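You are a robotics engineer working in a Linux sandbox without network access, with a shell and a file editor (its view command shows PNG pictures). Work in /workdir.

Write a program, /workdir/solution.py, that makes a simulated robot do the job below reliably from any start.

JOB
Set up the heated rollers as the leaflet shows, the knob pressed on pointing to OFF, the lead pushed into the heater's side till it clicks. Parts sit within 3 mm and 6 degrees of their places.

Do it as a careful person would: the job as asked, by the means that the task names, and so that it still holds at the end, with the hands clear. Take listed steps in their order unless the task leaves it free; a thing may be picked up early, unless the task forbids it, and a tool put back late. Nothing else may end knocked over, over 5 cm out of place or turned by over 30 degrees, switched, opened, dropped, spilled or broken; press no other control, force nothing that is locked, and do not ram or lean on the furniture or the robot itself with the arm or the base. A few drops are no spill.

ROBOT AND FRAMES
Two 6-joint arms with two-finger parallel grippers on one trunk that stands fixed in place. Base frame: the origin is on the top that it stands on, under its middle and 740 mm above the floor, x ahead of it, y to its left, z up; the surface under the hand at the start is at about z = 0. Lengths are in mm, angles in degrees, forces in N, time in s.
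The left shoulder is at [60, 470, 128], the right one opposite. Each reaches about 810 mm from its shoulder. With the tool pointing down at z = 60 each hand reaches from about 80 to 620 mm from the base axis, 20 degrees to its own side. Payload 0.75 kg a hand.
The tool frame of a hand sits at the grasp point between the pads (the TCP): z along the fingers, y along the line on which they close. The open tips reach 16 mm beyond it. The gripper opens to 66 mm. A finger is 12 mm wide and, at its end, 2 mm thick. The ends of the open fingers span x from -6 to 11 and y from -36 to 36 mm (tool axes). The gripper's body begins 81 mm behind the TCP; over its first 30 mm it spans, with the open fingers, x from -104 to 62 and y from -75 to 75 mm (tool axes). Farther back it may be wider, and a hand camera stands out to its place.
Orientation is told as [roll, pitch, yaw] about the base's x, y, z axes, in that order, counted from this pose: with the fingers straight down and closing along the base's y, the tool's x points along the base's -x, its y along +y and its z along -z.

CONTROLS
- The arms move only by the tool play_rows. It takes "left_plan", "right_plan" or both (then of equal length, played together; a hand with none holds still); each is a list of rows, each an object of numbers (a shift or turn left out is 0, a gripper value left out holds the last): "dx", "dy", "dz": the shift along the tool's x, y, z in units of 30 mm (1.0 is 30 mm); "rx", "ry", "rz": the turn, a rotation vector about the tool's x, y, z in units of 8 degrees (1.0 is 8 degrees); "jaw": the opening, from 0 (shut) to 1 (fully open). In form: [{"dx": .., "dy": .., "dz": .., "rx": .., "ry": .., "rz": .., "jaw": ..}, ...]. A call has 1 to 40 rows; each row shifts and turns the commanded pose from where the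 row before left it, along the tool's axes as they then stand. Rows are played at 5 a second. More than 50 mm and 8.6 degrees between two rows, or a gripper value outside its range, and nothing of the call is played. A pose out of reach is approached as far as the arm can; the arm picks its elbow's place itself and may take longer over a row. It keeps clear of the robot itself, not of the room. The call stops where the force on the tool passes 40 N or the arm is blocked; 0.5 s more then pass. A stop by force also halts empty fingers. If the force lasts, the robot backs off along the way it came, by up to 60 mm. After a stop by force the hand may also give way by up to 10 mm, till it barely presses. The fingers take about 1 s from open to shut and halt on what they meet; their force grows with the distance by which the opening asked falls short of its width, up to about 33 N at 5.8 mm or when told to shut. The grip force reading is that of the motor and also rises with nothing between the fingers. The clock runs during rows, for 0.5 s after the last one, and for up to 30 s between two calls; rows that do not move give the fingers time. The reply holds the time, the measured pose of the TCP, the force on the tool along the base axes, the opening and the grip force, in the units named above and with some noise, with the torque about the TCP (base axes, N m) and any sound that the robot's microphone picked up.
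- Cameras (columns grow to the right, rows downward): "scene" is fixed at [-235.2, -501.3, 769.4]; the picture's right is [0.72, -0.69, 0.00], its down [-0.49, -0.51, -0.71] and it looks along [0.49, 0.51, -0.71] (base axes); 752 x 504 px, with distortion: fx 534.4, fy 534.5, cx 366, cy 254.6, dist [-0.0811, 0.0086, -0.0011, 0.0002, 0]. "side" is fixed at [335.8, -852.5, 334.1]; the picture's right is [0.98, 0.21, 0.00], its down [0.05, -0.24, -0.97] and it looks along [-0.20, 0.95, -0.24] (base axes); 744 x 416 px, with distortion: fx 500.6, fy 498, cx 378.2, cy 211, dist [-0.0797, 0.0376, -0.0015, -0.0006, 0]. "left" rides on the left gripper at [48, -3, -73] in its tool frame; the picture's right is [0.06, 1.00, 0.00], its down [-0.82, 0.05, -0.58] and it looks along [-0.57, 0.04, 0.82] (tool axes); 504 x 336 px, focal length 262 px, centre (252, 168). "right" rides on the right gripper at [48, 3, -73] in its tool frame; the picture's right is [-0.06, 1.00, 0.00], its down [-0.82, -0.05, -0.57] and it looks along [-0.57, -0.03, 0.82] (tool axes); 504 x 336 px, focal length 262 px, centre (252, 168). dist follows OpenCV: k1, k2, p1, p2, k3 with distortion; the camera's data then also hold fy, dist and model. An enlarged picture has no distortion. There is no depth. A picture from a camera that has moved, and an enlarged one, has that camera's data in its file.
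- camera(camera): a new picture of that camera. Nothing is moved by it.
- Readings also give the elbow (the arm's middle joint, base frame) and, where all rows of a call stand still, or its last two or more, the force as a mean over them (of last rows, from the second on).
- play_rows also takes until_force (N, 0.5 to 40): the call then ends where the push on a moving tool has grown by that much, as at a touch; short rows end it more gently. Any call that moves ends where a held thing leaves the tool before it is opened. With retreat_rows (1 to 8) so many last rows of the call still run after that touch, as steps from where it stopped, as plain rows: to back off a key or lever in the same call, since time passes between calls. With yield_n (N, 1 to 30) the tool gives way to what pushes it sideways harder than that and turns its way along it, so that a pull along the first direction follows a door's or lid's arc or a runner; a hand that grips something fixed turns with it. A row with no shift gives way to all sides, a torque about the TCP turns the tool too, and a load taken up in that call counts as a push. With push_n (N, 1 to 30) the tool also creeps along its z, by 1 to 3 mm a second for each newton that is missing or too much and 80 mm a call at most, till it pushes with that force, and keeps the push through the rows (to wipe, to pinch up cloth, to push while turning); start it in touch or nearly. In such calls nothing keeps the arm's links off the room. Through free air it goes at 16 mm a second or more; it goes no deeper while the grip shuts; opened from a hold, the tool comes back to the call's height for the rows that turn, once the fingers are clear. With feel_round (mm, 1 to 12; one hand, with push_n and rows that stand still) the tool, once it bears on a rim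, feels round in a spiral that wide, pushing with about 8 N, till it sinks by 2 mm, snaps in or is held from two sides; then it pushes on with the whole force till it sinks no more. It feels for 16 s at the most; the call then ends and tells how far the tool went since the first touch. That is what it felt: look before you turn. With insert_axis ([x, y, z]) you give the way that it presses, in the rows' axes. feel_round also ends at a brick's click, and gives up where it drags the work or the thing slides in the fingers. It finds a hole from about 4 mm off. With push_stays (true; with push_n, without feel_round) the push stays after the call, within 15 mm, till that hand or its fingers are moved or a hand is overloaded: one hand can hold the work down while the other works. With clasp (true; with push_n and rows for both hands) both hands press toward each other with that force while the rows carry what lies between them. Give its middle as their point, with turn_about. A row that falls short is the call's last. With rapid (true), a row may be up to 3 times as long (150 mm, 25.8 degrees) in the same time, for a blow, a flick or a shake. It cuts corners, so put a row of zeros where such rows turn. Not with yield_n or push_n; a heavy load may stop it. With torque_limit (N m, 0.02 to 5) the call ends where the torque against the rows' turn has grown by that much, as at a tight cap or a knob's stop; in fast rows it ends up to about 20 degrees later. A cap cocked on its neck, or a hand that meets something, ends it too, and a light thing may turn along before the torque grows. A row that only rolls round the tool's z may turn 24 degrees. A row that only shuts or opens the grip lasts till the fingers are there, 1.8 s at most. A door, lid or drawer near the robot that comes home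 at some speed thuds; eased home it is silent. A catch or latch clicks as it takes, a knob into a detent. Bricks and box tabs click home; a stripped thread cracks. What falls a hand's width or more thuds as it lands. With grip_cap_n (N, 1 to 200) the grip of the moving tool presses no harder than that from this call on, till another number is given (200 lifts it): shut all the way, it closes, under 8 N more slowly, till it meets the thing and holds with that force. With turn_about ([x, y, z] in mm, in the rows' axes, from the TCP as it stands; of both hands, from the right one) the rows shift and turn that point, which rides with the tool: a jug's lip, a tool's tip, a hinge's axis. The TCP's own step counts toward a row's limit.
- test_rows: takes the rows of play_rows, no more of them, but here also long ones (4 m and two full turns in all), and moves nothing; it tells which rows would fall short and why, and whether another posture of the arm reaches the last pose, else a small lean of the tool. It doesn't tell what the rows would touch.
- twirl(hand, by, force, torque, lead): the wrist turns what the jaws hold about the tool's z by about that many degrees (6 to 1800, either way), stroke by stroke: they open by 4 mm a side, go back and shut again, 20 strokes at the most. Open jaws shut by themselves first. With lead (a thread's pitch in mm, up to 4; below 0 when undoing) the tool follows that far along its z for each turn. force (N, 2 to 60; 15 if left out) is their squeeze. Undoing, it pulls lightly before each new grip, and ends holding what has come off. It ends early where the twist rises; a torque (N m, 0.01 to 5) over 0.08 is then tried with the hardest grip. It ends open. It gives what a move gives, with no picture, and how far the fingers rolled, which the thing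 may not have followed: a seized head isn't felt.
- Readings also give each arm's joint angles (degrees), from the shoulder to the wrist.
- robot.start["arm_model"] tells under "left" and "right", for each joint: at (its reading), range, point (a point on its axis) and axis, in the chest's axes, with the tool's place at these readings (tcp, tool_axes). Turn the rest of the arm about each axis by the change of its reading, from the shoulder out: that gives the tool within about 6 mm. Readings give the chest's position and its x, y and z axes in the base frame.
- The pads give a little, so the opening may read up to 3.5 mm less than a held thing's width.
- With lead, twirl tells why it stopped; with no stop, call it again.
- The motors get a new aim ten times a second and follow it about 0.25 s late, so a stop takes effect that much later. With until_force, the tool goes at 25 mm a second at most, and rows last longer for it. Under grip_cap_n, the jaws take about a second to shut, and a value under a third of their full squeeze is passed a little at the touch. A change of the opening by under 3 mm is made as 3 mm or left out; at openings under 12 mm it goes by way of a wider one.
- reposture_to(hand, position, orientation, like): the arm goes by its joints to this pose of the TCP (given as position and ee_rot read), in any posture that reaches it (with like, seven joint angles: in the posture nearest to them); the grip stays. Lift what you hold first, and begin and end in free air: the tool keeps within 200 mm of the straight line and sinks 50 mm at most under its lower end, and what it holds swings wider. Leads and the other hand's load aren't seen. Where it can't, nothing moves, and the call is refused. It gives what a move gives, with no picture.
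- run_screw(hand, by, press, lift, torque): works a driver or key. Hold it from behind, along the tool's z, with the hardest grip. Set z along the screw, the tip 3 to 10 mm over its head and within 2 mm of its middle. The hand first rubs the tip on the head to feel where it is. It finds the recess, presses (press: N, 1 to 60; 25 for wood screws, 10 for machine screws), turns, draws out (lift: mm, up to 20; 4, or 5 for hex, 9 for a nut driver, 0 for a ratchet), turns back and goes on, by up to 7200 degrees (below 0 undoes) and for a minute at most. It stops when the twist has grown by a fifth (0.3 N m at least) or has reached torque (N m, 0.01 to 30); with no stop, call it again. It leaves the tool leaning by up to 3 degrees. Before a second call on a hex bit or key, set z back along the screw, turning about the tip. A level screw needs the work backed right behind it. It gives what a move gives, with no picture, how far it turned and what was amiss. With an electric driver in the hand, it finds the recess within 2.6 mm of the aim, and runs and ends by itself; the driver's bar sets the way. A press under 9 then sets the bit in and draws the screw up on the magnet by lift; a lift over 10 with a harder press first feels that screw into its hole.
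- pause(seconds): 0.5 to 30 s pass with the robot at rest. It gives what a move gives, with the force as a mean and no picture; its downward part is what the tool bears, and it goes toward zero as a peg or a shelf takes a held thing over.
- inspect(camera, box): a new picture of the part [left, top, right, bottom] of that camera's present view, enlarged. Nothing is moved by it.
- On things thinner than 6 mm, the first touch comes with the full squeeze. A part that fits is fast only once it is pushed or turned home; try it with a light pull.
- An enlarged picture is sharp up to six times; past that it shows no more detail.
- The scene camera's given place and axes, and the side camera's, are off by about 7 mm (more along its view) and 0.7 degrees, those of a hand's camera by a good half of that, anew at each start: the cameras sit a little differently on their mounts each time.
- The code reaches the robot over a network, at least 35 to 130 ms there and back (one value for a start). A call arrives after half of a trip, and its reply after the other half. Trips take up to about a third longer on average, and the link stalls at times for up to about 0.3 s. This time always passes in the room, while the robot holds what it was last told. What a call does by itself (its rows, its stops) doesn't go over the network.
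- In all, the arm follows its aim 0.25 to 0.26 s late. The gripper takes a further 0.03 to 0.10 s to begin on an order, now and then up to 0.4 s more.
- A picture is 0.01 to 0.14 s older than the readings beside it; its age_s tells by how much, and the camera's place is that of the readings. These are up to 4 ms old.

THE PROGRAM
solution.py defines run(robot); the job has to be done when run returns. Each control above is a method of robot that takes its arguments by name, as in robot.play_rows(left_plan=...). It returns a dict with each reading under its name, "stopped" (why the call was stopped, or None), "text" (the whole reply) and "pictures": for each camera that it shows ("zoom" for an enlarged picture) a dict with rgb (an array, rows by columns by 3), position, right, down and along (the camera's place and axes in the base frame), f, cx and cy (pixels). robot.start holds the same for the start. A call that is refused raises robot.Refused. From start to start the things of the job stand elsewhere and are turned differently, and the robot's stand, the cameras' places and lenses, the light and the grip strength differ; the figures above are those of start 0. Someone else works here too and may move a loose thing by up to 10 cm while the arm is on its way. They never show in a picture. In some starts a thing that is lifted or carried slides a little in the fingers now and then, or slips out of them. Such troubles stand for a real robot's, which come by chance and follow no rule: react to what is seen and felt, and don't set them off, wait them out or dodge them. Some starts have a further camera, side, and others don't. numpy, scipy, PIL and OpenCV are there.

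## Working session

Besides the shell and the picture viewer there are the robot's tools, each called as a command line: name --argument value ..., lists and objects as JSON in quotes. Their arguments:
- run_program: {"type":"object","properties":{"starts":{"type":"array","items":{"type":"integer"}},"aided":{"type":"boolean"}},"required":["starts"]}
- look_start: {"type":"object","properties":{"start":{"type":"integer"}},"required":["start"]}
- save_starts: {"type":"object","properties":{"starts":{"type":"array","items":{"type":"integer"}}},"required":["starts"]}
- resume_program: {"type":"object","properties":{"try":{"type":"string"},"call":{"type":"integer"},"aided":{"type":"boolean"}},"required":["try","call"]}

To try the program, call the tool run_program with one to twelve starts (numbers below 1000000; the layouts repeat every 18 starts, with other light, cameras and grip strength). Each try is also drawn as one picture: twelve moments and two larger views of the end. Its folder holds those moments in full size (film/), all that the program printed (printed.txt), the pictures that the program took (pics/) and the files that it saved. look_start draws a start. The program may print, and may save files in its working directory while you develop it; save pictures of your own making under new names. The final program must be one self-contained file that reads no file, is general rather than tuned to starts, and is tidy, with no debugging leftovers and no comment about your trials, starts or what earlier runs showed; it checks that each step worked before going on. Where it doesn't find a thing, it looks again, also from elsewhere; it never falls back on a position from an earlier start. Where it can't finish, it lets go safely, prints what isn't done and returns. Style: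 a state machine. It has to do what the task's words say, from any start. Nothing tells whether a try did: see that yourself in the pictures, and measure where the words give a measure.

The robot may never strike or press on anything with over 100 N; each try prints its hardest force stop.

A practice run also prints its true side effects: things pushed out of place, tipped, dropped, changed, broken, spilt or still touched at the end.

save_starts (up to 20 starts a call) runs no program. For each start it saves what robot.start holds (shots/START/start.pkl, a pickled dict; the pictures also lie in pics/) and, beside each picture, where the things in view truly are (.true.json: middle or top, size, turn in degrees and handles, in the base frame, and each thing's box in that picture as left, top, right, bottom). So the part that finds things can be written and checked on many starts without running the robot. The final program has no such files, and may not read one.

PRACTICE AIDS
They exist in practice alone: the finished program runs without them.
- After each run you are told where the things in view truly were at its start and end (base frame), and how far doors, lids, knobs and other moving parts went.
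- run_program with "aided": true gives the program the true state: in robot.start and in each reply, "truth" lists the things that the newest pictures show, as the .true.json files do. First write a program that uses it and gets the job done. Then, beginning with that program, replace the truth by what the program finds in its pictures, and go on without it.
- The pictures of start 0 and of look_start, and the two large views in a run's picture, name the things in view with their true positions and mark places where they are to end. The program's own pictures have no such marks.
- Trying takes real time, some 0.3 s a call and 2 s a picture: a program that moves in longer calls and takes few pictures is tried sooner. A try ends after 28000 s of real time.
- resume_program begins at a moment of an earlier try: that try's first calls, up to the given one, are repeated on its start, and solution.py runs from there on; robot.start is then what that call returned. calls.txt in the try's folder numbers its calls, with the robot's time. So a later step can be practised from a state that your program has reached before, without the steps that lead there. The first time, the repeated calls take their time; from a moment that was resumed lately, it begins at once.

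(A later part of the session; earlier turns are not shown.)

View /workdir/v/scenes0.png

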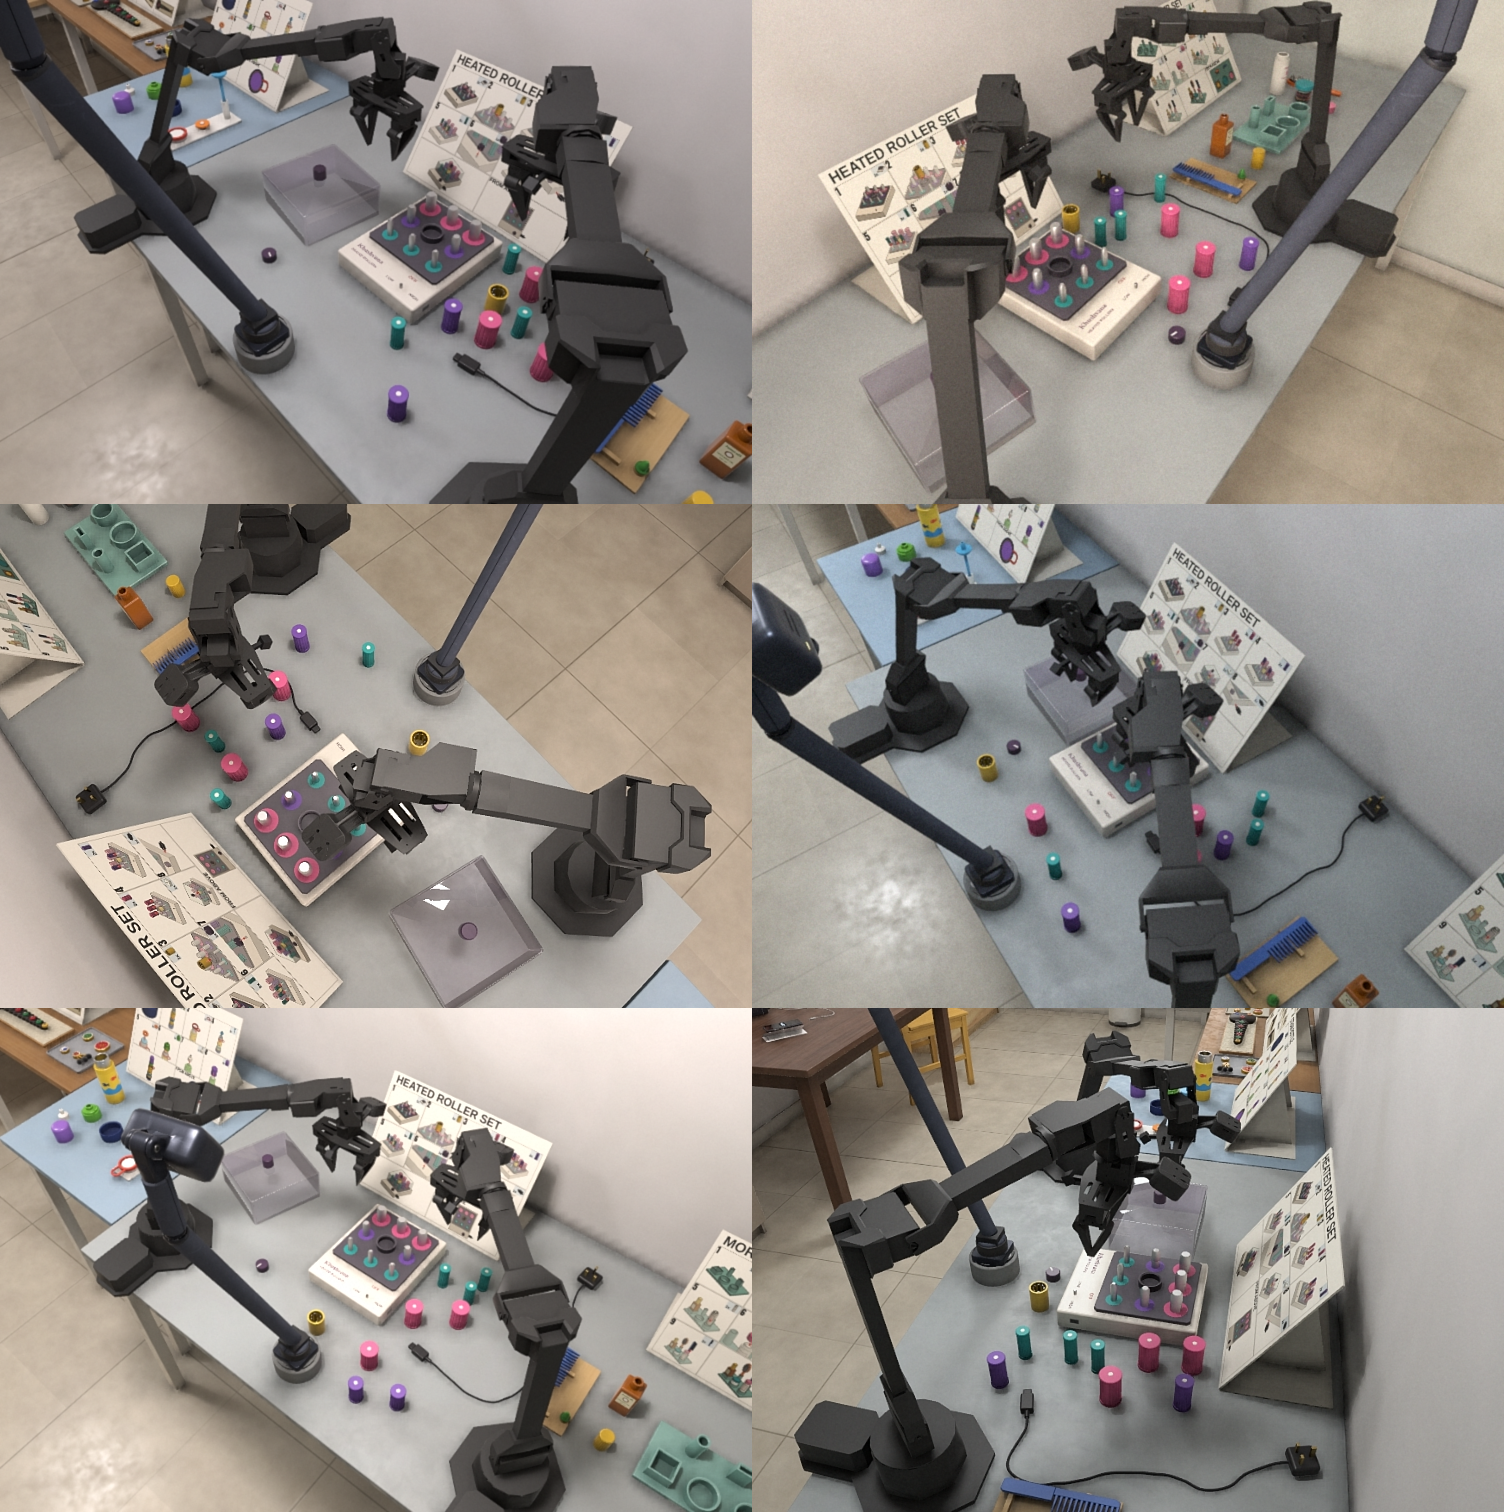

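View /workdir/v/scenes1.png

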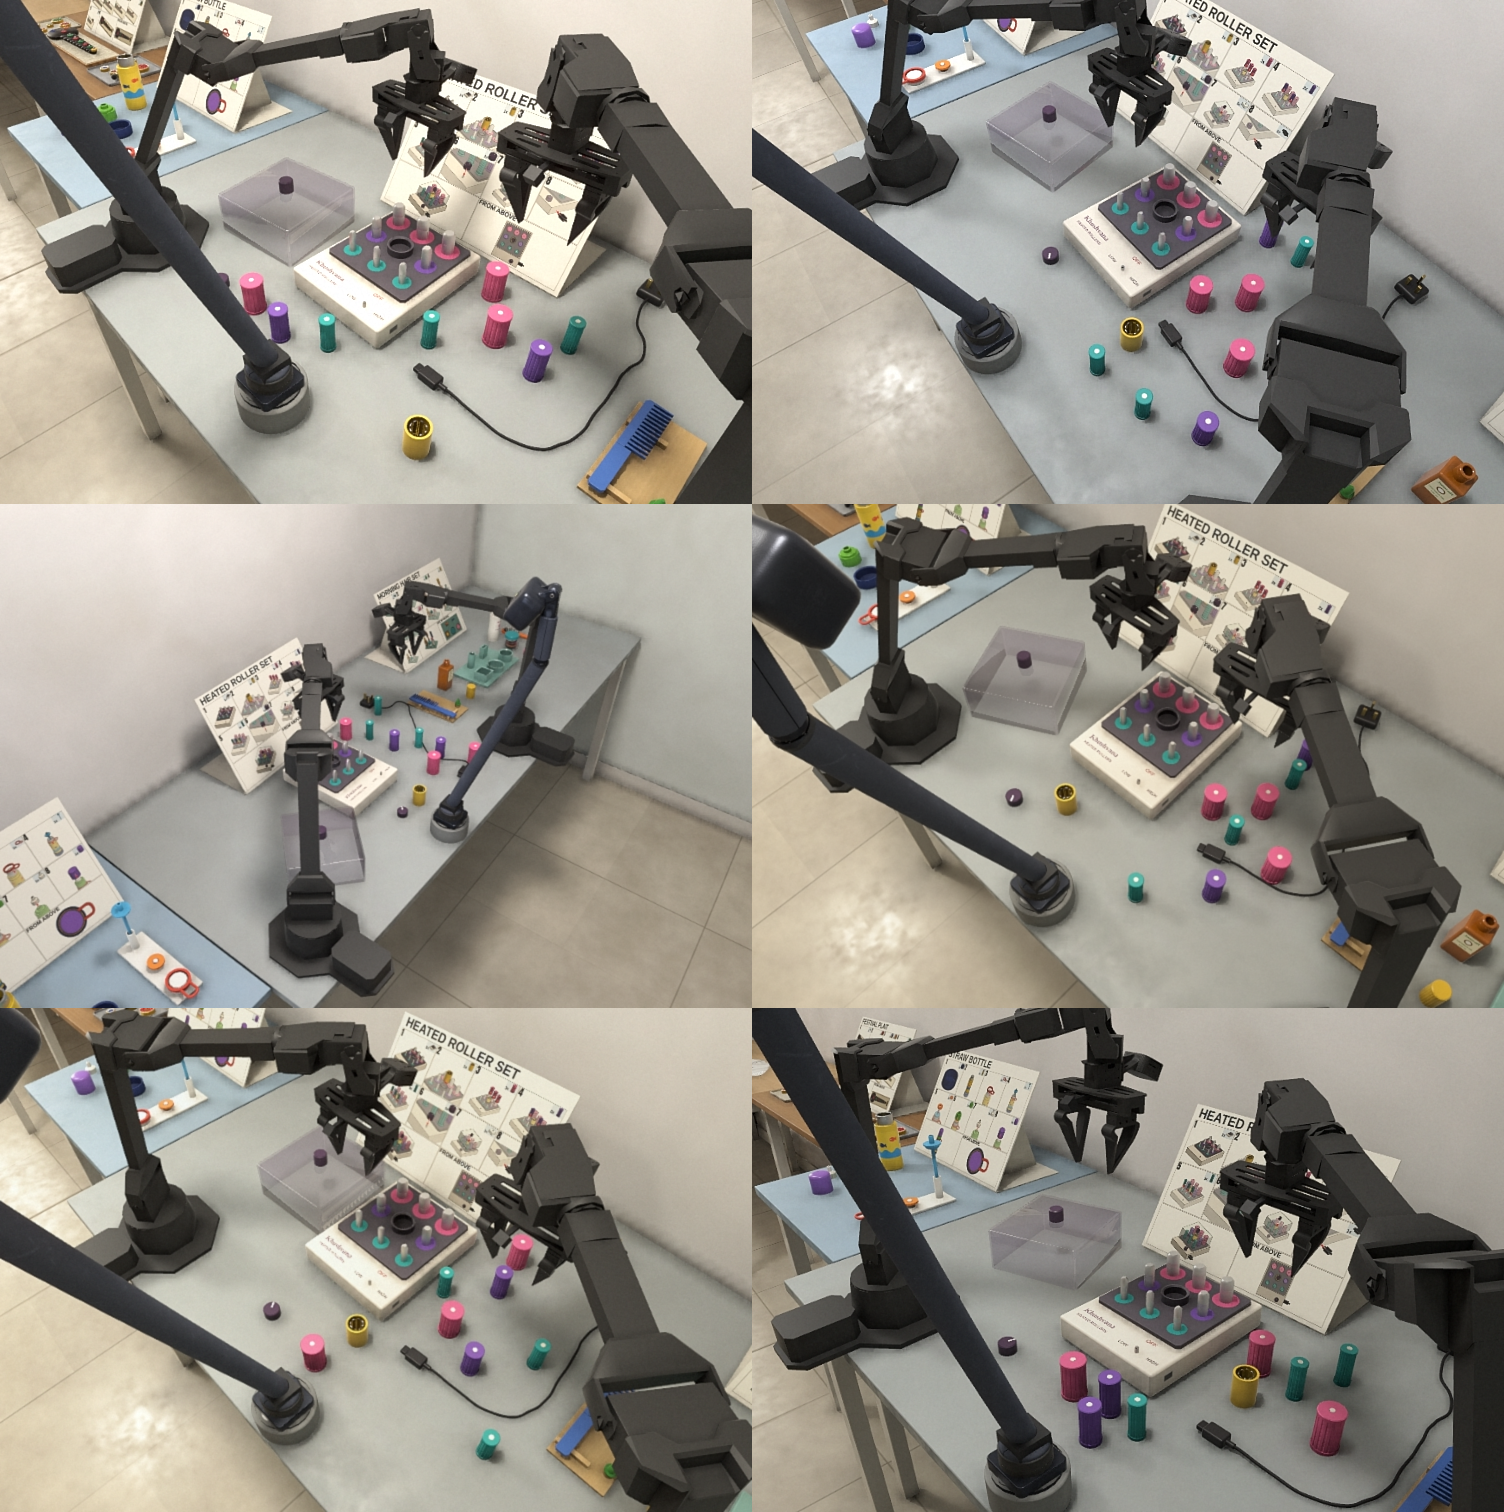

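View /workdir/v/scenes2.png

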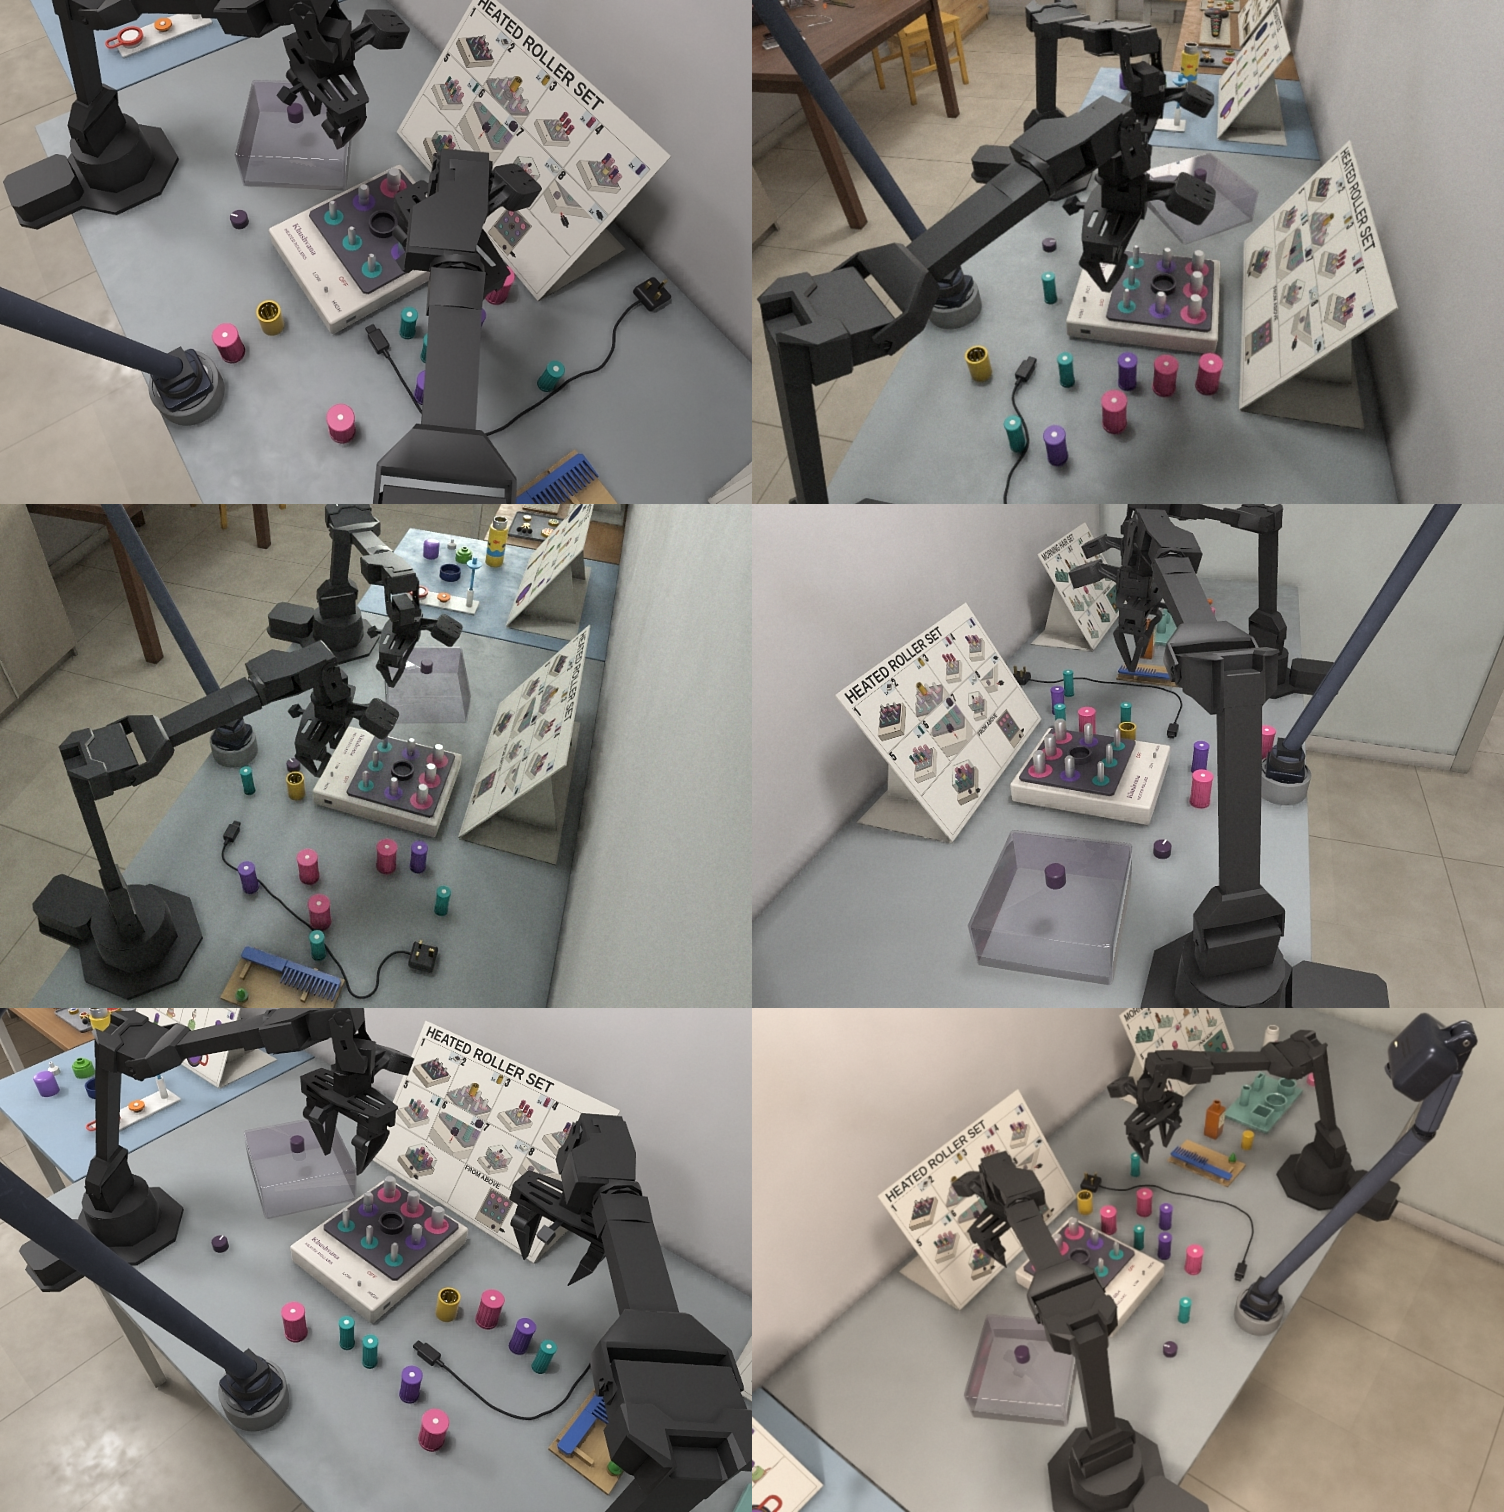

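```bash
cd /workdir && cat > tab.py <<'E'
import json,glob,pickle,collections
for s in range(18):
    th={}
    for f in glob.glob(f'shots/{s}/pics/*.true.json'):
        for t in json.load(open(f))['things']:
            th[(t['name'],tuple(t['centre']))]=t
    d=pickle.load(open(f'shots/{s}/start.pkl','rb'))
    print('---',s,d['left_position'],d['right_position'],d['chest position'],'scene',d['pictures']['scene']['position'],d['pictures']['scene']['f'],'side',d['pictures']['side']['position'] if 'side' in d['pictures'] else None, d['pictures']['left']['f'],d['pictures']['right']['f'], d['arm_model']['left']['point'][1],d['arm_model']['right']['point'][1])
    by=collections.defaultdict(list)
    for (n,c),t in sorted(th.items()): by[n].append((*[int(x) for x in c],t.get('yaw')))
    for n,v in by.items(): print('   ',n,v)
E
python3 tab.py
```

```text
--- 0 [343.3, 80.7, 229.6] [324.8, -262.1, 281.5] [-0.0, -0.1, 128.1] scene [-235.2 -501.3  769.4] 534.4 side [ 335.8 -852.5  334.1] 261.7 261.7 [60.0, 470.0, 0.0] [60.0, -470.0, 0.0]
    clear cover [(314, 233, 53, -98.0)]
    heat knob [(134, 179, 9, 162.0)]
    heater lead [(411, -396, 3, None)]
    large heated roller [(297, -241, 31, 76.0), (315, -348, 31, 55.0), (442, -233, 31, -61.0)]
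    lead connector [(232, -252, 8, 9.0)]
    medium heated roller [(83, -237, 31, 108.0), (273, -180, 31, -72.0)]
    pin cup [(365, -208, 25, -98.0)]
    roller heater [(353, -30, 46, -90.0)]
    roller leaflet [(632, -10, 133, -90.0)]
    small heated roller [(177, -142, 31, -103.0), (352, -272, 31, 88.0), (467, -165, 31, -106.0)]
    wide-tooth comb [(334, -492, 19, -90.0)]
--- 1 [339.2, 94.4, 230.3] [355.9, -217.7, 231.2] [-0.0, 0.0, 127.9] scene [-233.   581.   780.5] 588.0 side [  50.3 -815.7  372.3] 261.7 261.7 [60.0, 470.0, 0.0] [60.0, -470.0, 0.0]
    clear cover [(284, 333, 53, 168.0)]
    heat knob [(91, -6, 9, -14.0)]
    heater lead [(210, -314, 3, None)]
    large heated roller [(131, -71, 31, -153.0), (142, -181, 31, 0.0), (261, -243, 31, 100.0)]
    lead connector [(51, -146, 8, 1.0)]
    mains plug [(475, -294, 21, -89.0)]
    medium heated roller [(80, -246, 31, 74.0), (389, -230, 31, 91.0)]
    pin cup [(435, -132, 25, -63.0)]
    roller heater [(303, 20, 46, -90.0)]
    roller leaflet [(582, 40, 133, -90.0)]
    small heated roller [(334, -170, 31, -86.0), (343, -329, 31, 71.0), (353, -128, 31, 90.0)]
--- 2 [309.5, 170.2, 231.0] [327.2, -131.6, 230.7] [-0.1, 0.2, 128.0] scene [ 439.9  289.5 1042.5] 559.9 side [-267.7 -489.6  525.8] 261.7 261.7 [60.0, 470.0, 0.0] [60.0, -470.0, 0.0]
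    clear cover [(303, 383, 53, -10.0)]
    heat knob [(170, 188, 9, -132.0)]
    heater lead [(400, -257, 4, None)]
    large heated roller [(254, -192, 31, 97.0), (423, -114, 31, 96.0), (435, -260, 31, 98.0)]
    lead connector [(253, -99, 8, 0.0)]
    medium heated roller [(156, -249, 31, 104.0), (313, -128, 31, -105.0)]
    pin cup [(124, 76, 25, -22.0)]
    roller heater [(353, 70, 46, -90.0)]
    roller leaflet [(623, 109, 133, -86.0)]
    small heated roller [(75, -129, 31, 123.0), (420, -181, 31, -97.0), (479, -81, 31, 163.0)]
    wide-tooth comb [(334, -392, 19, -90.0)]
--- 3 [271.7, 96.6, 285.2] [260.9, -122.8, 286.1] [-0.0, -0.2, 127.9] scene [-105.4 -558.7 1079.3] 641.1 side [ 506.8 -649.8  469.8] 261.7 261.7 [60.0, 470.0, 0.0] [60.0, -470.0, 0.0]
    clear cover [(382, 294, 53, 89.0)]
    heat knob [(188, 262, 9, -160.0)]
    heater lead [(436, -276, 3, None)]
    large heated roller [(131, 62, 31, -30.0), (315, -179, 31, 93.0), (380, -112, 31, -115.0)]
    lead connector [(298, -93, 8, -5.0)]
    medium heated roller [(80, -145, 31, 99.0), (391, -185, 31, 110.0)]
    pin cup [(112, 231, 25, 119.0)]
    roller heater [(353, 70, 46, -90.0)]
    roller leaflet [(618, 161, 133, -93.0)]
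    small heated roller [(107, -43, 31, 179.0), (459, -198, 31, 87.0), (511, -156, 31, 149.0)]
    wide-tooth comb [(334, -392, 19, -90.0)]
--- 4 [327.5, 130.4, 230.5] [311.2, -166.5, 278.3] [-0.2, -0.2, 127.9] scene [-414.4 -497.2 1169.7] 626.9 side [-296.5 -650.9  460.8] 261.7 261.7 [60.0, 470.0, 0.0] [60.0, -470.0, 0.0]
    clear cover [(337, 393, 53, -20.0)]
    heat knob [(134, 231, 9, 84.0)]
    heater lead [(308, -370, 3, None)]
    large heated roller [(91, -118, 31, 122.0), (231, -130, 31, 140.0), (290, -209, 31, 97.0)]
    lead connector [(174, -184, 8, -7.0)]
    medium heated roller [(15, -144, 31, 88.0), (52, -219, 31, 102.0)]
    pin cup [(87, 22, 25, 7.0)]
    roller heater [(303, 20, 46, -90.0)]
    roller leaflet [(583, 21, 133, -90.0)]
    small heated roller [(351, -196, 31, 124.0), (356, -125, 31, 49.0), (404, -202, 31, -159.0)]
    wide-tooth comb [(284, -442, 19, -90.0)]
--- 5 [346.3, 66.2, 229.6] [283.5, -211.6, 295.1] [0.3, 0.1, 127.8] scene [ 466.3 -950.3  846.1] 641.1 side [-235.6 1027.5  444.5] 261.7 261.7 [60.0, 470.0, 0.0] [60.0, -470.0, 0.0]
    clear cover [(306, 219, 53, -92.0)]
    heat knob [(124, 7, 9, 38.0)]
    heater lead [(364, -411, 3, None)]
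    large heated roller [(310, -277, 31, 98.0), (358, -187, 31, 141.0), (435, -177, 31, -98.0)]
    lead connector [(178, -318, 8, 17.0)]
    medium heated roller [(116, -284, 31, 155.0), (430, -264, 31, 83.0)]
    pin cup [(124, -83, 25, -73.0)]
    roller heater [(303, -30, 46, -90.0)]
    roller leaflet [(582, -10, 133, -90.0)]
    small heated roller [(138, -213, 31, -145.0), (222, -205, 31, 18.0), (274, -216, 31, 24.0)]
    wide-tooth comb [(284, -492, 19, -90.0)]
--- 6 [344.7, 73.4, 229.6] [297.1, -190.3, 268.9] [0.1, -0.1, 128.0] scene [-237.  -419.1  649.4] 546.8 side [  353.8 -1067.6   459.7] 261.7 261.7 [60.0, 470.0, 0.0] [60.0, -470.0, 0.0]
    clear cover [(280, 319, 53, -83.0)]
    heat knob [(83, 262, 9, 20.0)]
    heater lead [(341, -292, 3, None)]
    large heated roller [(94, 175, 31, -80.0), (322, -145, 31, 89.0), (406, -81, 31, 6.0)]
    lead connector [(189, -120, 8, -1.0)]
    medium heated roller [(85, 94, 31, 82.0), (308, -226, 31, 70.0)]
    pin cup [(91, -185, 25, 17.0)]
    roller heater [(303, 70, 46, -90.0)]
    roller leaflet [(571, 46, 133, -89.0)]
    small heated roller [(125, 27, 31, 41.0), (242, -77, 31, 94.0), (392, -238, 31, 67.0)]
    wide-tooth comb [(284, -392, 19, -90.0)]
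--- 7 [340.6, 89.9, 229.7] [376.2, -235.2, 231.6] [0.0, 0.0, 127.9] scene [ -96.3 -440.1  791.6] 540.7 side [ 614.9 -728.7  468.5] 261.7 261.7 [60.0, 470.0, 0.0] [60.0, -470.0, 0.0]
    clear cover [(340, 338, 53, -78.0)]
    heat knob [(176, 92, 9, 137.0)]
    heater lead [(383, -341, 3, None)]
    large heated roller [(293, -265, 31, 91.0), (323, -140, 31, -139.0), (394, -189, 31, 87.0)]
    lead connector [(247, -156, 8, -6.0)]
    medium heated roller [(175, -316, 31, 24.0), (525, -118, 31, 33.0)]
    pin cup [(187, -130, 25, 36.0)]
    roller heater [(353, 20, 46, -90.0)]
    small heated roller [(116, -135, 31, 40.0), (128, -233, 31, 120.0), (534, -185, 31, 66.0)]
    wide-tooth comb [(334, -442, 19, -90.0)]
    wooden rest [(333, -465, 8, -90.0)]
--- 8 [341.2, 88.6, 253.3] [349.7, -291.0, 273.7] [-0.1, 0.2, 128.1] scene [-552.6 1072.2 1215.3] 641.1 side [-353.9 -572.8  489.1] 261.7 261.7 [60.0, 470.0, 0.0] [60.0, -470.0, 0.0]
    clear cover [(199, 279, 53, -132.0)]
    heat knob [(131, 26, 9, -133.0)]
    heater lead [(310, -315, 4, None)]
    large heated roller [(91, -286, 31, -6.0), (165, -177, 31, -174.0), (470, -150, 31, -39.0)]
    lead connector [(89, -218, 8, 5.0)]
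    mains plug [(523, -333, 21, -85.0)]
    medium heated roller [(188, -250, 31, 116.0), (318, -195, 31, 61.0)]
    pin cup [(123, -41, 25, 125.0)]
    roller heater [(353, 20, 46, -90.0)]
    small heated roller [(265, -251, 31, 174.0), (409, -191, 31, 130.0), (468, -313, 31, 105.0)]
    wide-tooth comb [(334, -442, 19, -90.0)]
--- 9 [330.7, 121.8, 230.4] [325.8, -135.2, 255.5] [0.1, 0.0, 128.1] scene [-182.5 -347.9  874.7] 583.8 side [-148.7 1600.4  816.2] 261.7 261.7 [60.0, 470.0, 0.0] [60.0, -470.0, 0.0]
    clear cover [(283, 354, 53, 27.0)]
    heat knob [(90, 177, 9, 120.0)]
    heater lead [(432, -268, 3, None)]
    large heated roller [(285, -244, 31, 91.0), (312, -96, 31, 67.0), (373, -160, 31, 73.0)]
    lead connector [(244, -146, 8, 14.0)]
    medium heated roller [(189, -192, 31, 32.0), (511, -158, 31, 97.0)]
    pin cup [(144, 96, 25, 79.0)]
    roller heater [(353, 70, 46, -90.0)]
    roller leaflet [(618, 133, 133, -92.0)]
    small heated roller [(103, -105, 31, -50.0), (292, -155, 31, -13.0), (458, -167, 31, -17.0)]
    wide-tooth comb [(334, -392, 19, -90.0)]
--- 10 [309.0, 170.5, 231.2] [322.6, -142.1, 230.9] [-0.1, -0.1, 128.0] scene [-128.7 -328.9  788.7] 532.7 side [ 59.2 851.  447.1] 261.7 261.7 [60.0, 470.0, 0.0] [60.0, -470.0, 0.0]
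    clear cover [(368, 338, 53, -87.0)]
    heat knob [(99, 166, 9, -55.0)]
    heater lead [(381, -224, 3, None)]
    large heated roller [(91, 40, 31, 137.0), (299, -73, 31, 111.0), (503, -65, 31, 44.0)]
    lead connector [(213, -68, 8, 5.0)]
    medium heated roller [(267, -146, 31, 7.0), (423, -84, 31, 123.0)]
    pin cup [(172, 24, 25, 31.0)]
    roller heater [(353, 120, 46, -90.0)]
    small heated roller [(174, -251, 31, -9.0), (350, -216, 31, 60.0), (351, -15, 31, 7.0)]
    wide-tooth comb [(334, -342, 19, -90.0)]
    wooden rest [(333, -365, 8, -90.0)]
--- 11 [290.9, 200.4, 296.3] [341.6, -88.4, 230.3] [0.1, -0.1, 128.0] scene [-279.2 -451.8  618.8] 641.1 side [ 592.1 -972.   479.2] 261.7 261.7 [60.0, 470.0, 0.0] [60.0, -470.0, 0.0]
    clear cover [(387, 433, 53, -160.0)]
    heat knob [(141, 251, 9, -105.0)]
    heater lead [(389, -255, 3, None)]
    large heated roller [(154, 102, 31, 102.0), (325, -200, 31, 81.0), (388, -46, 31, 133.0)]
    lead connector [(231, -89, 8, 1.0)]
    medium heated roller [(111, 18, 31, 168.0), (166, 40, 31, -108.0)]
    pin cup [(318, -72, 25, 75.0)]
    roller heater [(353, 120, 46, -90.0)]
    small heated roller [(162, -17, 31, -89.0), (379, -117, 31, 31.0), (456, -149, 31, 86.0)]
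    wide-tooth comb [(334, -342, 19, -90.0)]
    wooden rest [(333, -365, 8, -90.0)]
--- 12 [325.7, 135.3, 271.0] [326.8, -132.5, 230.7] [0.0, -0.0, 128.0] scene [  66.1 -403.6  877.5] 620.7 side [  483.8 -1050.1   597.3] 261.7 261.7 [60.0, 470.0, 0.0] [60.0, -470.0, 0.0]
    clear cover [(366, 329, 53, -126.0)]
    heat knob [(197, 238, 9, 41.0)]
    heater lead [(426, -249, 3, None)]
    large heated roller [(82, 26, 31, 106.0), (162, -165, 31, 26.0), (483, -107, 31, -100.0)]
    lead connector [(278, -74, 8, -3.0)]
    medium heated roller [(291, -185, 31, 90.0), (408, -139, 31, 122.0)]
    pin cup [(154, 34, 25, -64.0)]
    roller heater [(353, 70, 46, -90.0)]
    roller leaflet [(630, 53, 133, -91.0)]
    small heated roller [(326, -87, 31, 155.0), (331, -138, 31, 101.0), (452, -267, 31, 68.0)]
    wide-tooth comb [(334, -392, 19, -90.0)]
--- 13 [321.7, 145.1, 264.8] [327.8, -129.8, 271.7] [0.1, -0.1, 128.2] scene [ 406.3 -615.2  721.2] 529.4 side [ 28.1 959.1 508.8] 261.7 261.7 [60.0, 470.0, 0.0] [60.0, -470.0, 0.0]
    clear cover [(429, 387, 53, 36.0)]
    heat knob [(130, 202, 9, -71.0)]
    heater lead [(307, -309, 3, None)]
    large heated roller [(335, -186, 31, 108.0), (403, -108, 31, -101.0), (472, -95, 31, 103.0)]
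    lead connector [(175, -114, 8, -11.0)]
    medium heated roller [(262, -254, 31, 91.0), (343, -110, 31, 22.0)]
    pin cup [(100, -131, 25, 73.0)]
    roller heater [(353, 70, 46, -90.0)]
    roller leaflet [(626, 72, 133, -92.0)]
    small heated roller [(171, 55, 31, 56.0), (199, -246, 31, -101.0), (246, -123, 31, 164.0)]
    wide-tooth comb [(334, -392, 19, -90.0)]
--- 14 [332.5, 115.9, 230.6] [306.7, -174.8, 259.1] [-0.1, 0.1, 128.1] scene [ 625.9 -838.6 1021.3] 641.1 side [-307.7 -564.5  449.8] 261.7 261.7 [60.0, 470.0, 0.0] [60.0, -470.0, 0.0]
    clear cover [(343, 321, 53, -159.0)]
    heat knob [(143, -1, 9, 59.0)]
    heater lead [(327, -342, 3, None)]
    large heated roller [(285, -245, 31, 97.0), (342, -326, 31, 92.0), (413, -174, 31, -99.0)]
    lead connector [(103, -204, 8, 3.0)]
    medium heated roller [(192, -304, 31, -137.0), (470, -155, 31, 81.0)]
    pin cup [(180, -67, 25, 62.0)]
    roller heater [(353, 20, 46, -90.0)]
    roller leaflet [(619, 145, 133, -89.0)]
    small heated roller [(83, -92, 31, -102.0), (363, -385, 31, -179.0), (536, -230, 31, 88.0)]
    wide-tooth comb [(333, -442, 19, -90.0)]
--- 15 [273.0, 93.7, 286.2] [320.9, -146.6, 274.9] [-0.1, -0.0, 128.0] scene [ 96.1 899.6 662.1] 555.0 side [-362.9 -543.8  355.6] 261.7 261.7 [60.0, 470.0, 0.0] [60.0, -470.0, 0.0]
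    clear cover [(308, 405, 53, 96.0)]
    heat knob [(189, 228, 9, 167.0)]
    heater lead [(393, -308, 3, None)]
    large heated roller [(39, -111, 31, 68.0), (146, 79, 31, 160.0), (415, -87, 31, 116.0)]
    lead connector [(236, -140, 8, 0.0)]
    medium heated roller [(161, -20, 31, 126.0), (511, -166, 31, 65.0)]
    pin cup [(321, -68, 25, 91.0)]
    roller heater [(353, 70, 46, -90.0)]
    small heated roller [(341, -135, 31, 50.0), (478, -92, 31, 21.0), (515, -257, 31, 121.0)]
    wide-tooth comb [(334, -392, 19, -90.0)]
    wooden rest [(333, -415, 8, -90.0)]
--- 16 [279.0, 74.5, 268.6] [345.8, -233.2, 231.2] [-0.0, -0.1, 128.1] scene [-177.5 -387.4  792.6] 570.2 side [289.4 872.3 526.4] 261.7 261.7 [60.0, 470.0, 0.0] [60.0, -470.0, 0.0]
    clear cover [(386, 327, 53, 62.0)]
    heat knob [(155, 295, 9, -69.0)]
    heater lead [(396, -303, 3, None)]
    large heated roller [(126, 49, 31, -180.0), (138, -231, 31, 104.0), (367, -163, 31, -172.0)]
    lead connector [(243, -132, 8, -1.0)]
    medium heated roller [(171, -160, 31, 97.0), (360, -233, 31, 104.0)]
    pin cup [(329, -105, 25, -168.0)]
    roller heater [(353, 70, 46, -90.0)]
    small heated roller [(170, -77, 31, -127.0), (170, -26, 31, 38.0), (352, -280, 31, 89.0)]
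    wide-tooth comb [(334, -392, 19, -90.0)]
    wooden rest [(333, -415, 8, -90.0)]
--- 17 [397.0, 282.2, 231.4] [337.1, -102.9, 230.3] [-0.0, -0.1, 127.9] scene [-214.2  808.1 1128.9] 641.1 side [-358.2 -465.3  411.3] 261.7 261.7 [60.0, 470.0, 0.0] [60.0, -470.0, 0.0]
    clear cover [(307, 394, 53, -151.0)]
    heat knob [(108, 179, 9, -75.0)]
    heater lead [(278, -206, 3, None)]
    large heated roller [(181, -37, 31, 69.0), (371, -125, 31, 95.0), (409, -29, 31, 81.0)]
    lead connector [(85, -81, 8, 14.0)]
    mains plug [(532, -125, 21, -76.0)]
    medium heated roller [(257, -34, 31, -95.0), (304, -114, 31, 88.0)]
    pin cup [(493, -49, 25, 97.0)]
    roller heater [(353, 120, 46, -90.0)]
    roller leaflet [(632, 140, 133, -90.0)]
    small heated roller [(127, 94, 31, -67.0), (320, -23, 31, 90.0), (465, -227, 31, 114.0)]
```

look_start --start 7

```text
time: 0.0
left_position: [340.6, 89.9, 229.7]
left_ee_rot: [0.7, 0.7, -0.3]
left_wrist_force: [0.6, 0.2, -0.3]
left_torque: [-0.03, -0.01, -0.01]
left_finger_gap: 65.9
left_finger_force: 0.0
left_joint angles: [53.5, 25.0, 0.0, 54.5, 0.2, 101.5, 53.2]
left_elbow: [168.3, 324.9, 375.1]
right_position: [376.2, -235.2, 231.6]
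right_ee_rot: [-0.5, 0.6, 0.2]
right_wrist_force: [-0.3, 0.4, -0.3]
right_torque: [-0.02, 0.02, 0.02]
right_finger_gap: 65.9
right_finger_force: 0.0
right_joint angles: [36.6, 7.3, 0.0, 80.2, 0.0, 93.4, 36.3]
right_elbow: [137.9, -411.9, 418.0]
chest position: [0.0, 0.0, 127.9]
chest axes: [[1.0, 0.0, 0.0], [0.0, 1.0, 0.0], [0.0, 0.0, 1.0]]
pictures: runs/002_start7/pics/000_scene.png, runs/002_start7/pics/000_right.png, runs/002_start7/pics/000_left.png, runs/002_start7/pics/000_side.png
```

View /workdir/runs/002_start7/pics/000_scene.png

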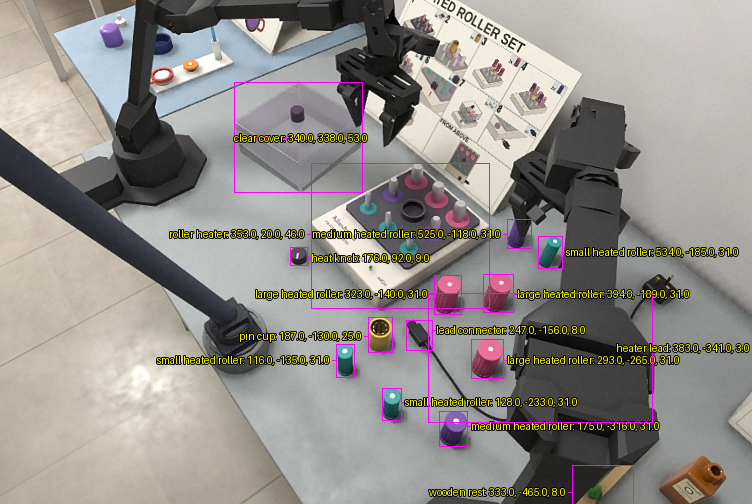

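```bash
cd /workdir && cat > solution.py <<'E'
import pickle, numpy as np
from PIL import Image
def run(robot):
    print([m for m in dir(robot) if not m.startswith('_')])
    print(robot.start.keys())
    print(robot.start.get('truth'))
    r=robot.play_rows(left_plan=[dict(dy=1.0,dx=0.3)]*5, right_plan=[dict(dy=-0.5,dx=0.0)]*5)
    print(r['text']); print(r.keys(), r['pictures'].keys())
    r=robot.camera(camera='scene')
    print(r['text']); print(r.keys())
    boxes=[(340,0,600,220),(390,0,480,70),(450,20,540,100),(510,50,600,130),(360,30,450,110),(420,60,510,140),(470,90,560,160),(420,120,510,200),(350,70,440,150)]
    for i,b in enumerate(boxes):
        r=robot.inspect(camera='scene',box=list(b))
        z=r['pictures']['zoom']
        print(r['text'] if i==0 else '', {k:(v if k!='rgb' else v.shape) for k,v in z.items()})
        Image.fromarray(z['rgb']).save(f'leaf{i}.png')
E
```

```text
(no output)
```

run_program --starts '[7]' --aided true

```text
start 7: the program ran to its end; ended at 4 s after 11 calls; force stops 0; side effects: none; picture: runs/003_start7/film.png
truly, at the start (base frame, mm): large heated roller middle [394.0, -189.0, 31.0], turned 87.0 degrees; large heated roller middle [323.0, -140.0, 31.0], turned -139.0 degrees; large heated roller middle [293.0, -265.0, 31.0], turned 91.0 degrees; medium heated roller middle [525.0, -118.0, 31.0], turned 33.0 degrees; medium heated roller middle [175.0, -316.0, 31.0], turned 24.0 degrees; small heated roller middle [128.0, -233.0, 31.0], turned 120.0 degrees; small heated roller middle [534.0, -185.0, 31.0], turned 66.0 degrees; small heated roller middle [116.0, -135.0, 31.0], turned 40.0 degrees; pin cup middle [187.0, -130.0, 25.0], turned 36.0 degrees; clear cover middle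 [340.0, 338.0, 53.0], turned -78.0 degrees; heat knob middle [176.0, 92.0, 9.0], turned 137.0 degrees; lead connector middle [247.0, -156.0, 8.0], turned -6.0 degrees; roller heater middle [353.0, 20.0, 46.0], turned -90.0 degrees; heater lead middle [383.0, -341.0, 3.0]; wide-tooth comb middle [334.0, -442.0, 19.0], turned -90.0 degrees; wooden rest middle [333.0, -465.0, 8.0], turned -90.0 degrees
truly, at the end (base frame, mm): large heated roller middle [394.0, -189.0, 31.0], turned 87.0 degrees; large heated roller middle [323.0, -140.0, 31.0], turned -139.0 degrees; large heated roller middle [293.0, -265.0, 31.0], turned 91.0 degrees; medium heated roller middle [525.0, -118.0, 31.0], turned 33.0 degrees; medium heated roller middle [175.0, -316.0, 31.0], turned 24.0 degrees; small heated roller middle [128.0, -233.0, 31.0], turned 120.0 degrees; small heated roller middle [534.0, -185.0, 31.0], turned 66.0 degrees; small heated roller middle [116.0, -135.0, 31.0], turned 40.0 degrees; pin cup middle [187.0, -130.0, 25.0], turned 36.0 degrees; clear cover middle [340.0, 338.0, 53.0], turned -78.0 degrees; heat knob middle [176.0, 92.0, 9.0], turned 137.0 degrees; lead connector middle [247.0, -156.0, 8.0], turned -6.0 degrees; heater lead middle [383.0, -341.0, 3.0]; wide-tooth comb middle [334.0, -442.0, 19.0], turned -90.0 degrees; wooden rest middle [333.0, -465.0, 8.0], turned -90.0 degrees; roller heater middle [353.0, 20.0, 46.0], turned -90.0 degrees
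n', 'chest axes', 'truth', 'pictures']) dict_keys([])
taken
dict_keys(['stopped', 'text', 'taken', 'truth', 'pictures'])
2.21 times; it has an f, cx and cy of its own {'position': array([ -96.3, -440.1,  791.6]), 'right': array([ 0.7945, -0.6073,  0.    ]), 'down': array([-0.4809, -0.6292, -0.6106]), 'along': array([ 0.3708,  0.4851, -0.792 ]), 'f': 1192.9, 'cx': 138.3, 'cy': 579.8, 'age_s': 0.07, 'rgb': (503, 752, 3)}
 {'position': array([ -96.3, -440.1,  791.6]), 'right': array([ 0.7945, -0.6073,  0.    ]), 'down': array([-0.4809, -0.6292, -0.6106]), 'along': array([ 0.3708,  0.4851, -0.792 ]), 'f': 3698.9, 'cx': -104.9, 'cy': 1776.7, 'age_s': 0.119, 'rgb': (503, 752, 3)}
 {'position': array([ -96.3, -440.1,  791.6]), 'right': array([ 0.7945, -0.6073,  0.    ]), 'down': array([-0.4809, -0.6292, -0.6106]), 'along': array([ 0.3708,  0.4851, -0.792 ]), 'f': 3237.5, 'cx': -410.7, 'cy': 1435.9, 'age_s': 0.121, 'rgb': (503, 752, 3)}
 {'position': array([ -96.3, -440.1,  791.6]), 'right': array([ 0.7945, -0.6073,  0.    ]), 'down': array([-0.4809, -0.6292, -0.6106]), 'along': array([ 0.3708,  0.4851, -0.792 ]), 'f': 3234.1, 'cx': -777.3, 'cy': 1255.1, 'age_s': 0.104, 'rgb': (503, 752, 3)}
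 {'position': array([ -96.3, -440.1,  791.6]), 'right': array([ 0.7945, -0.6073,  0.    ]), 'down': array([-0.4809, -0.6292, -0.6106]), 'along': array([ 0.3708,  0.4851, -0.792 ]), 'f': 3296.2, 'cx': 134.7, 'cy': 1389.3, 'age_s': 0.116, 'rgb': (503, 752, 3)}
 {'position': array([ -96.3, -440.1,  791.6]), 'right': array([ 0.7945, -0.6073,  0.    ]), 'down': array([-0.4809, -0.6292, -0.6106]), 'along': array([ 0.3708,  0.4851, -0.792 ]), 'f': 3299.7, 'cx': -235.7, 'cy': 1205.3, 'age_s': 0.099, 'rgb': (503, 752, 3)}
 {'position': array([ -96.3, -440.1,  791.6]), 'right': array([ 0.7945, -0.6073,  0.    ]), 'down': array([-0.4809, -0.6292, -0.6106]), 'along': array([ 0.3708,  0.4851, -0.792 ]), 'f': 3762.0, 'cx': -674.6, 'cy': 1164.4, 'age_s': 0.091, 'rgb': (503, 752, 3)}
 {'position': array([ -96.3, -440.1,  791.6]), 'right': array([ 0.7945, -0.6073,  0.    ]), 'down': array([-0.4809, -0.6292, -0.6106]), 'along': array([ 0.3708,  0.4851, -0.792 ]), 'f': 3349.8, 'cx': -242.5, 'cy': 841.9, 'age_s': 0.083, 'rgb': (503, 752, 3)}
 {'position': array([ -96.3, -440.1,  791.6]), 'right': array([ 0.7945, -0.6073,  0.    ]), 'down': array([-0.4809, -0.6292, -0.6106]), 'along': array([ 0.3708,  0.4851, -0.792 ]), 'f': 3339.0, 'cx': 194.9, 'cy': 1151.1, 'age_s': 0.086, 'rgb': (503, 752, 3)}
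```

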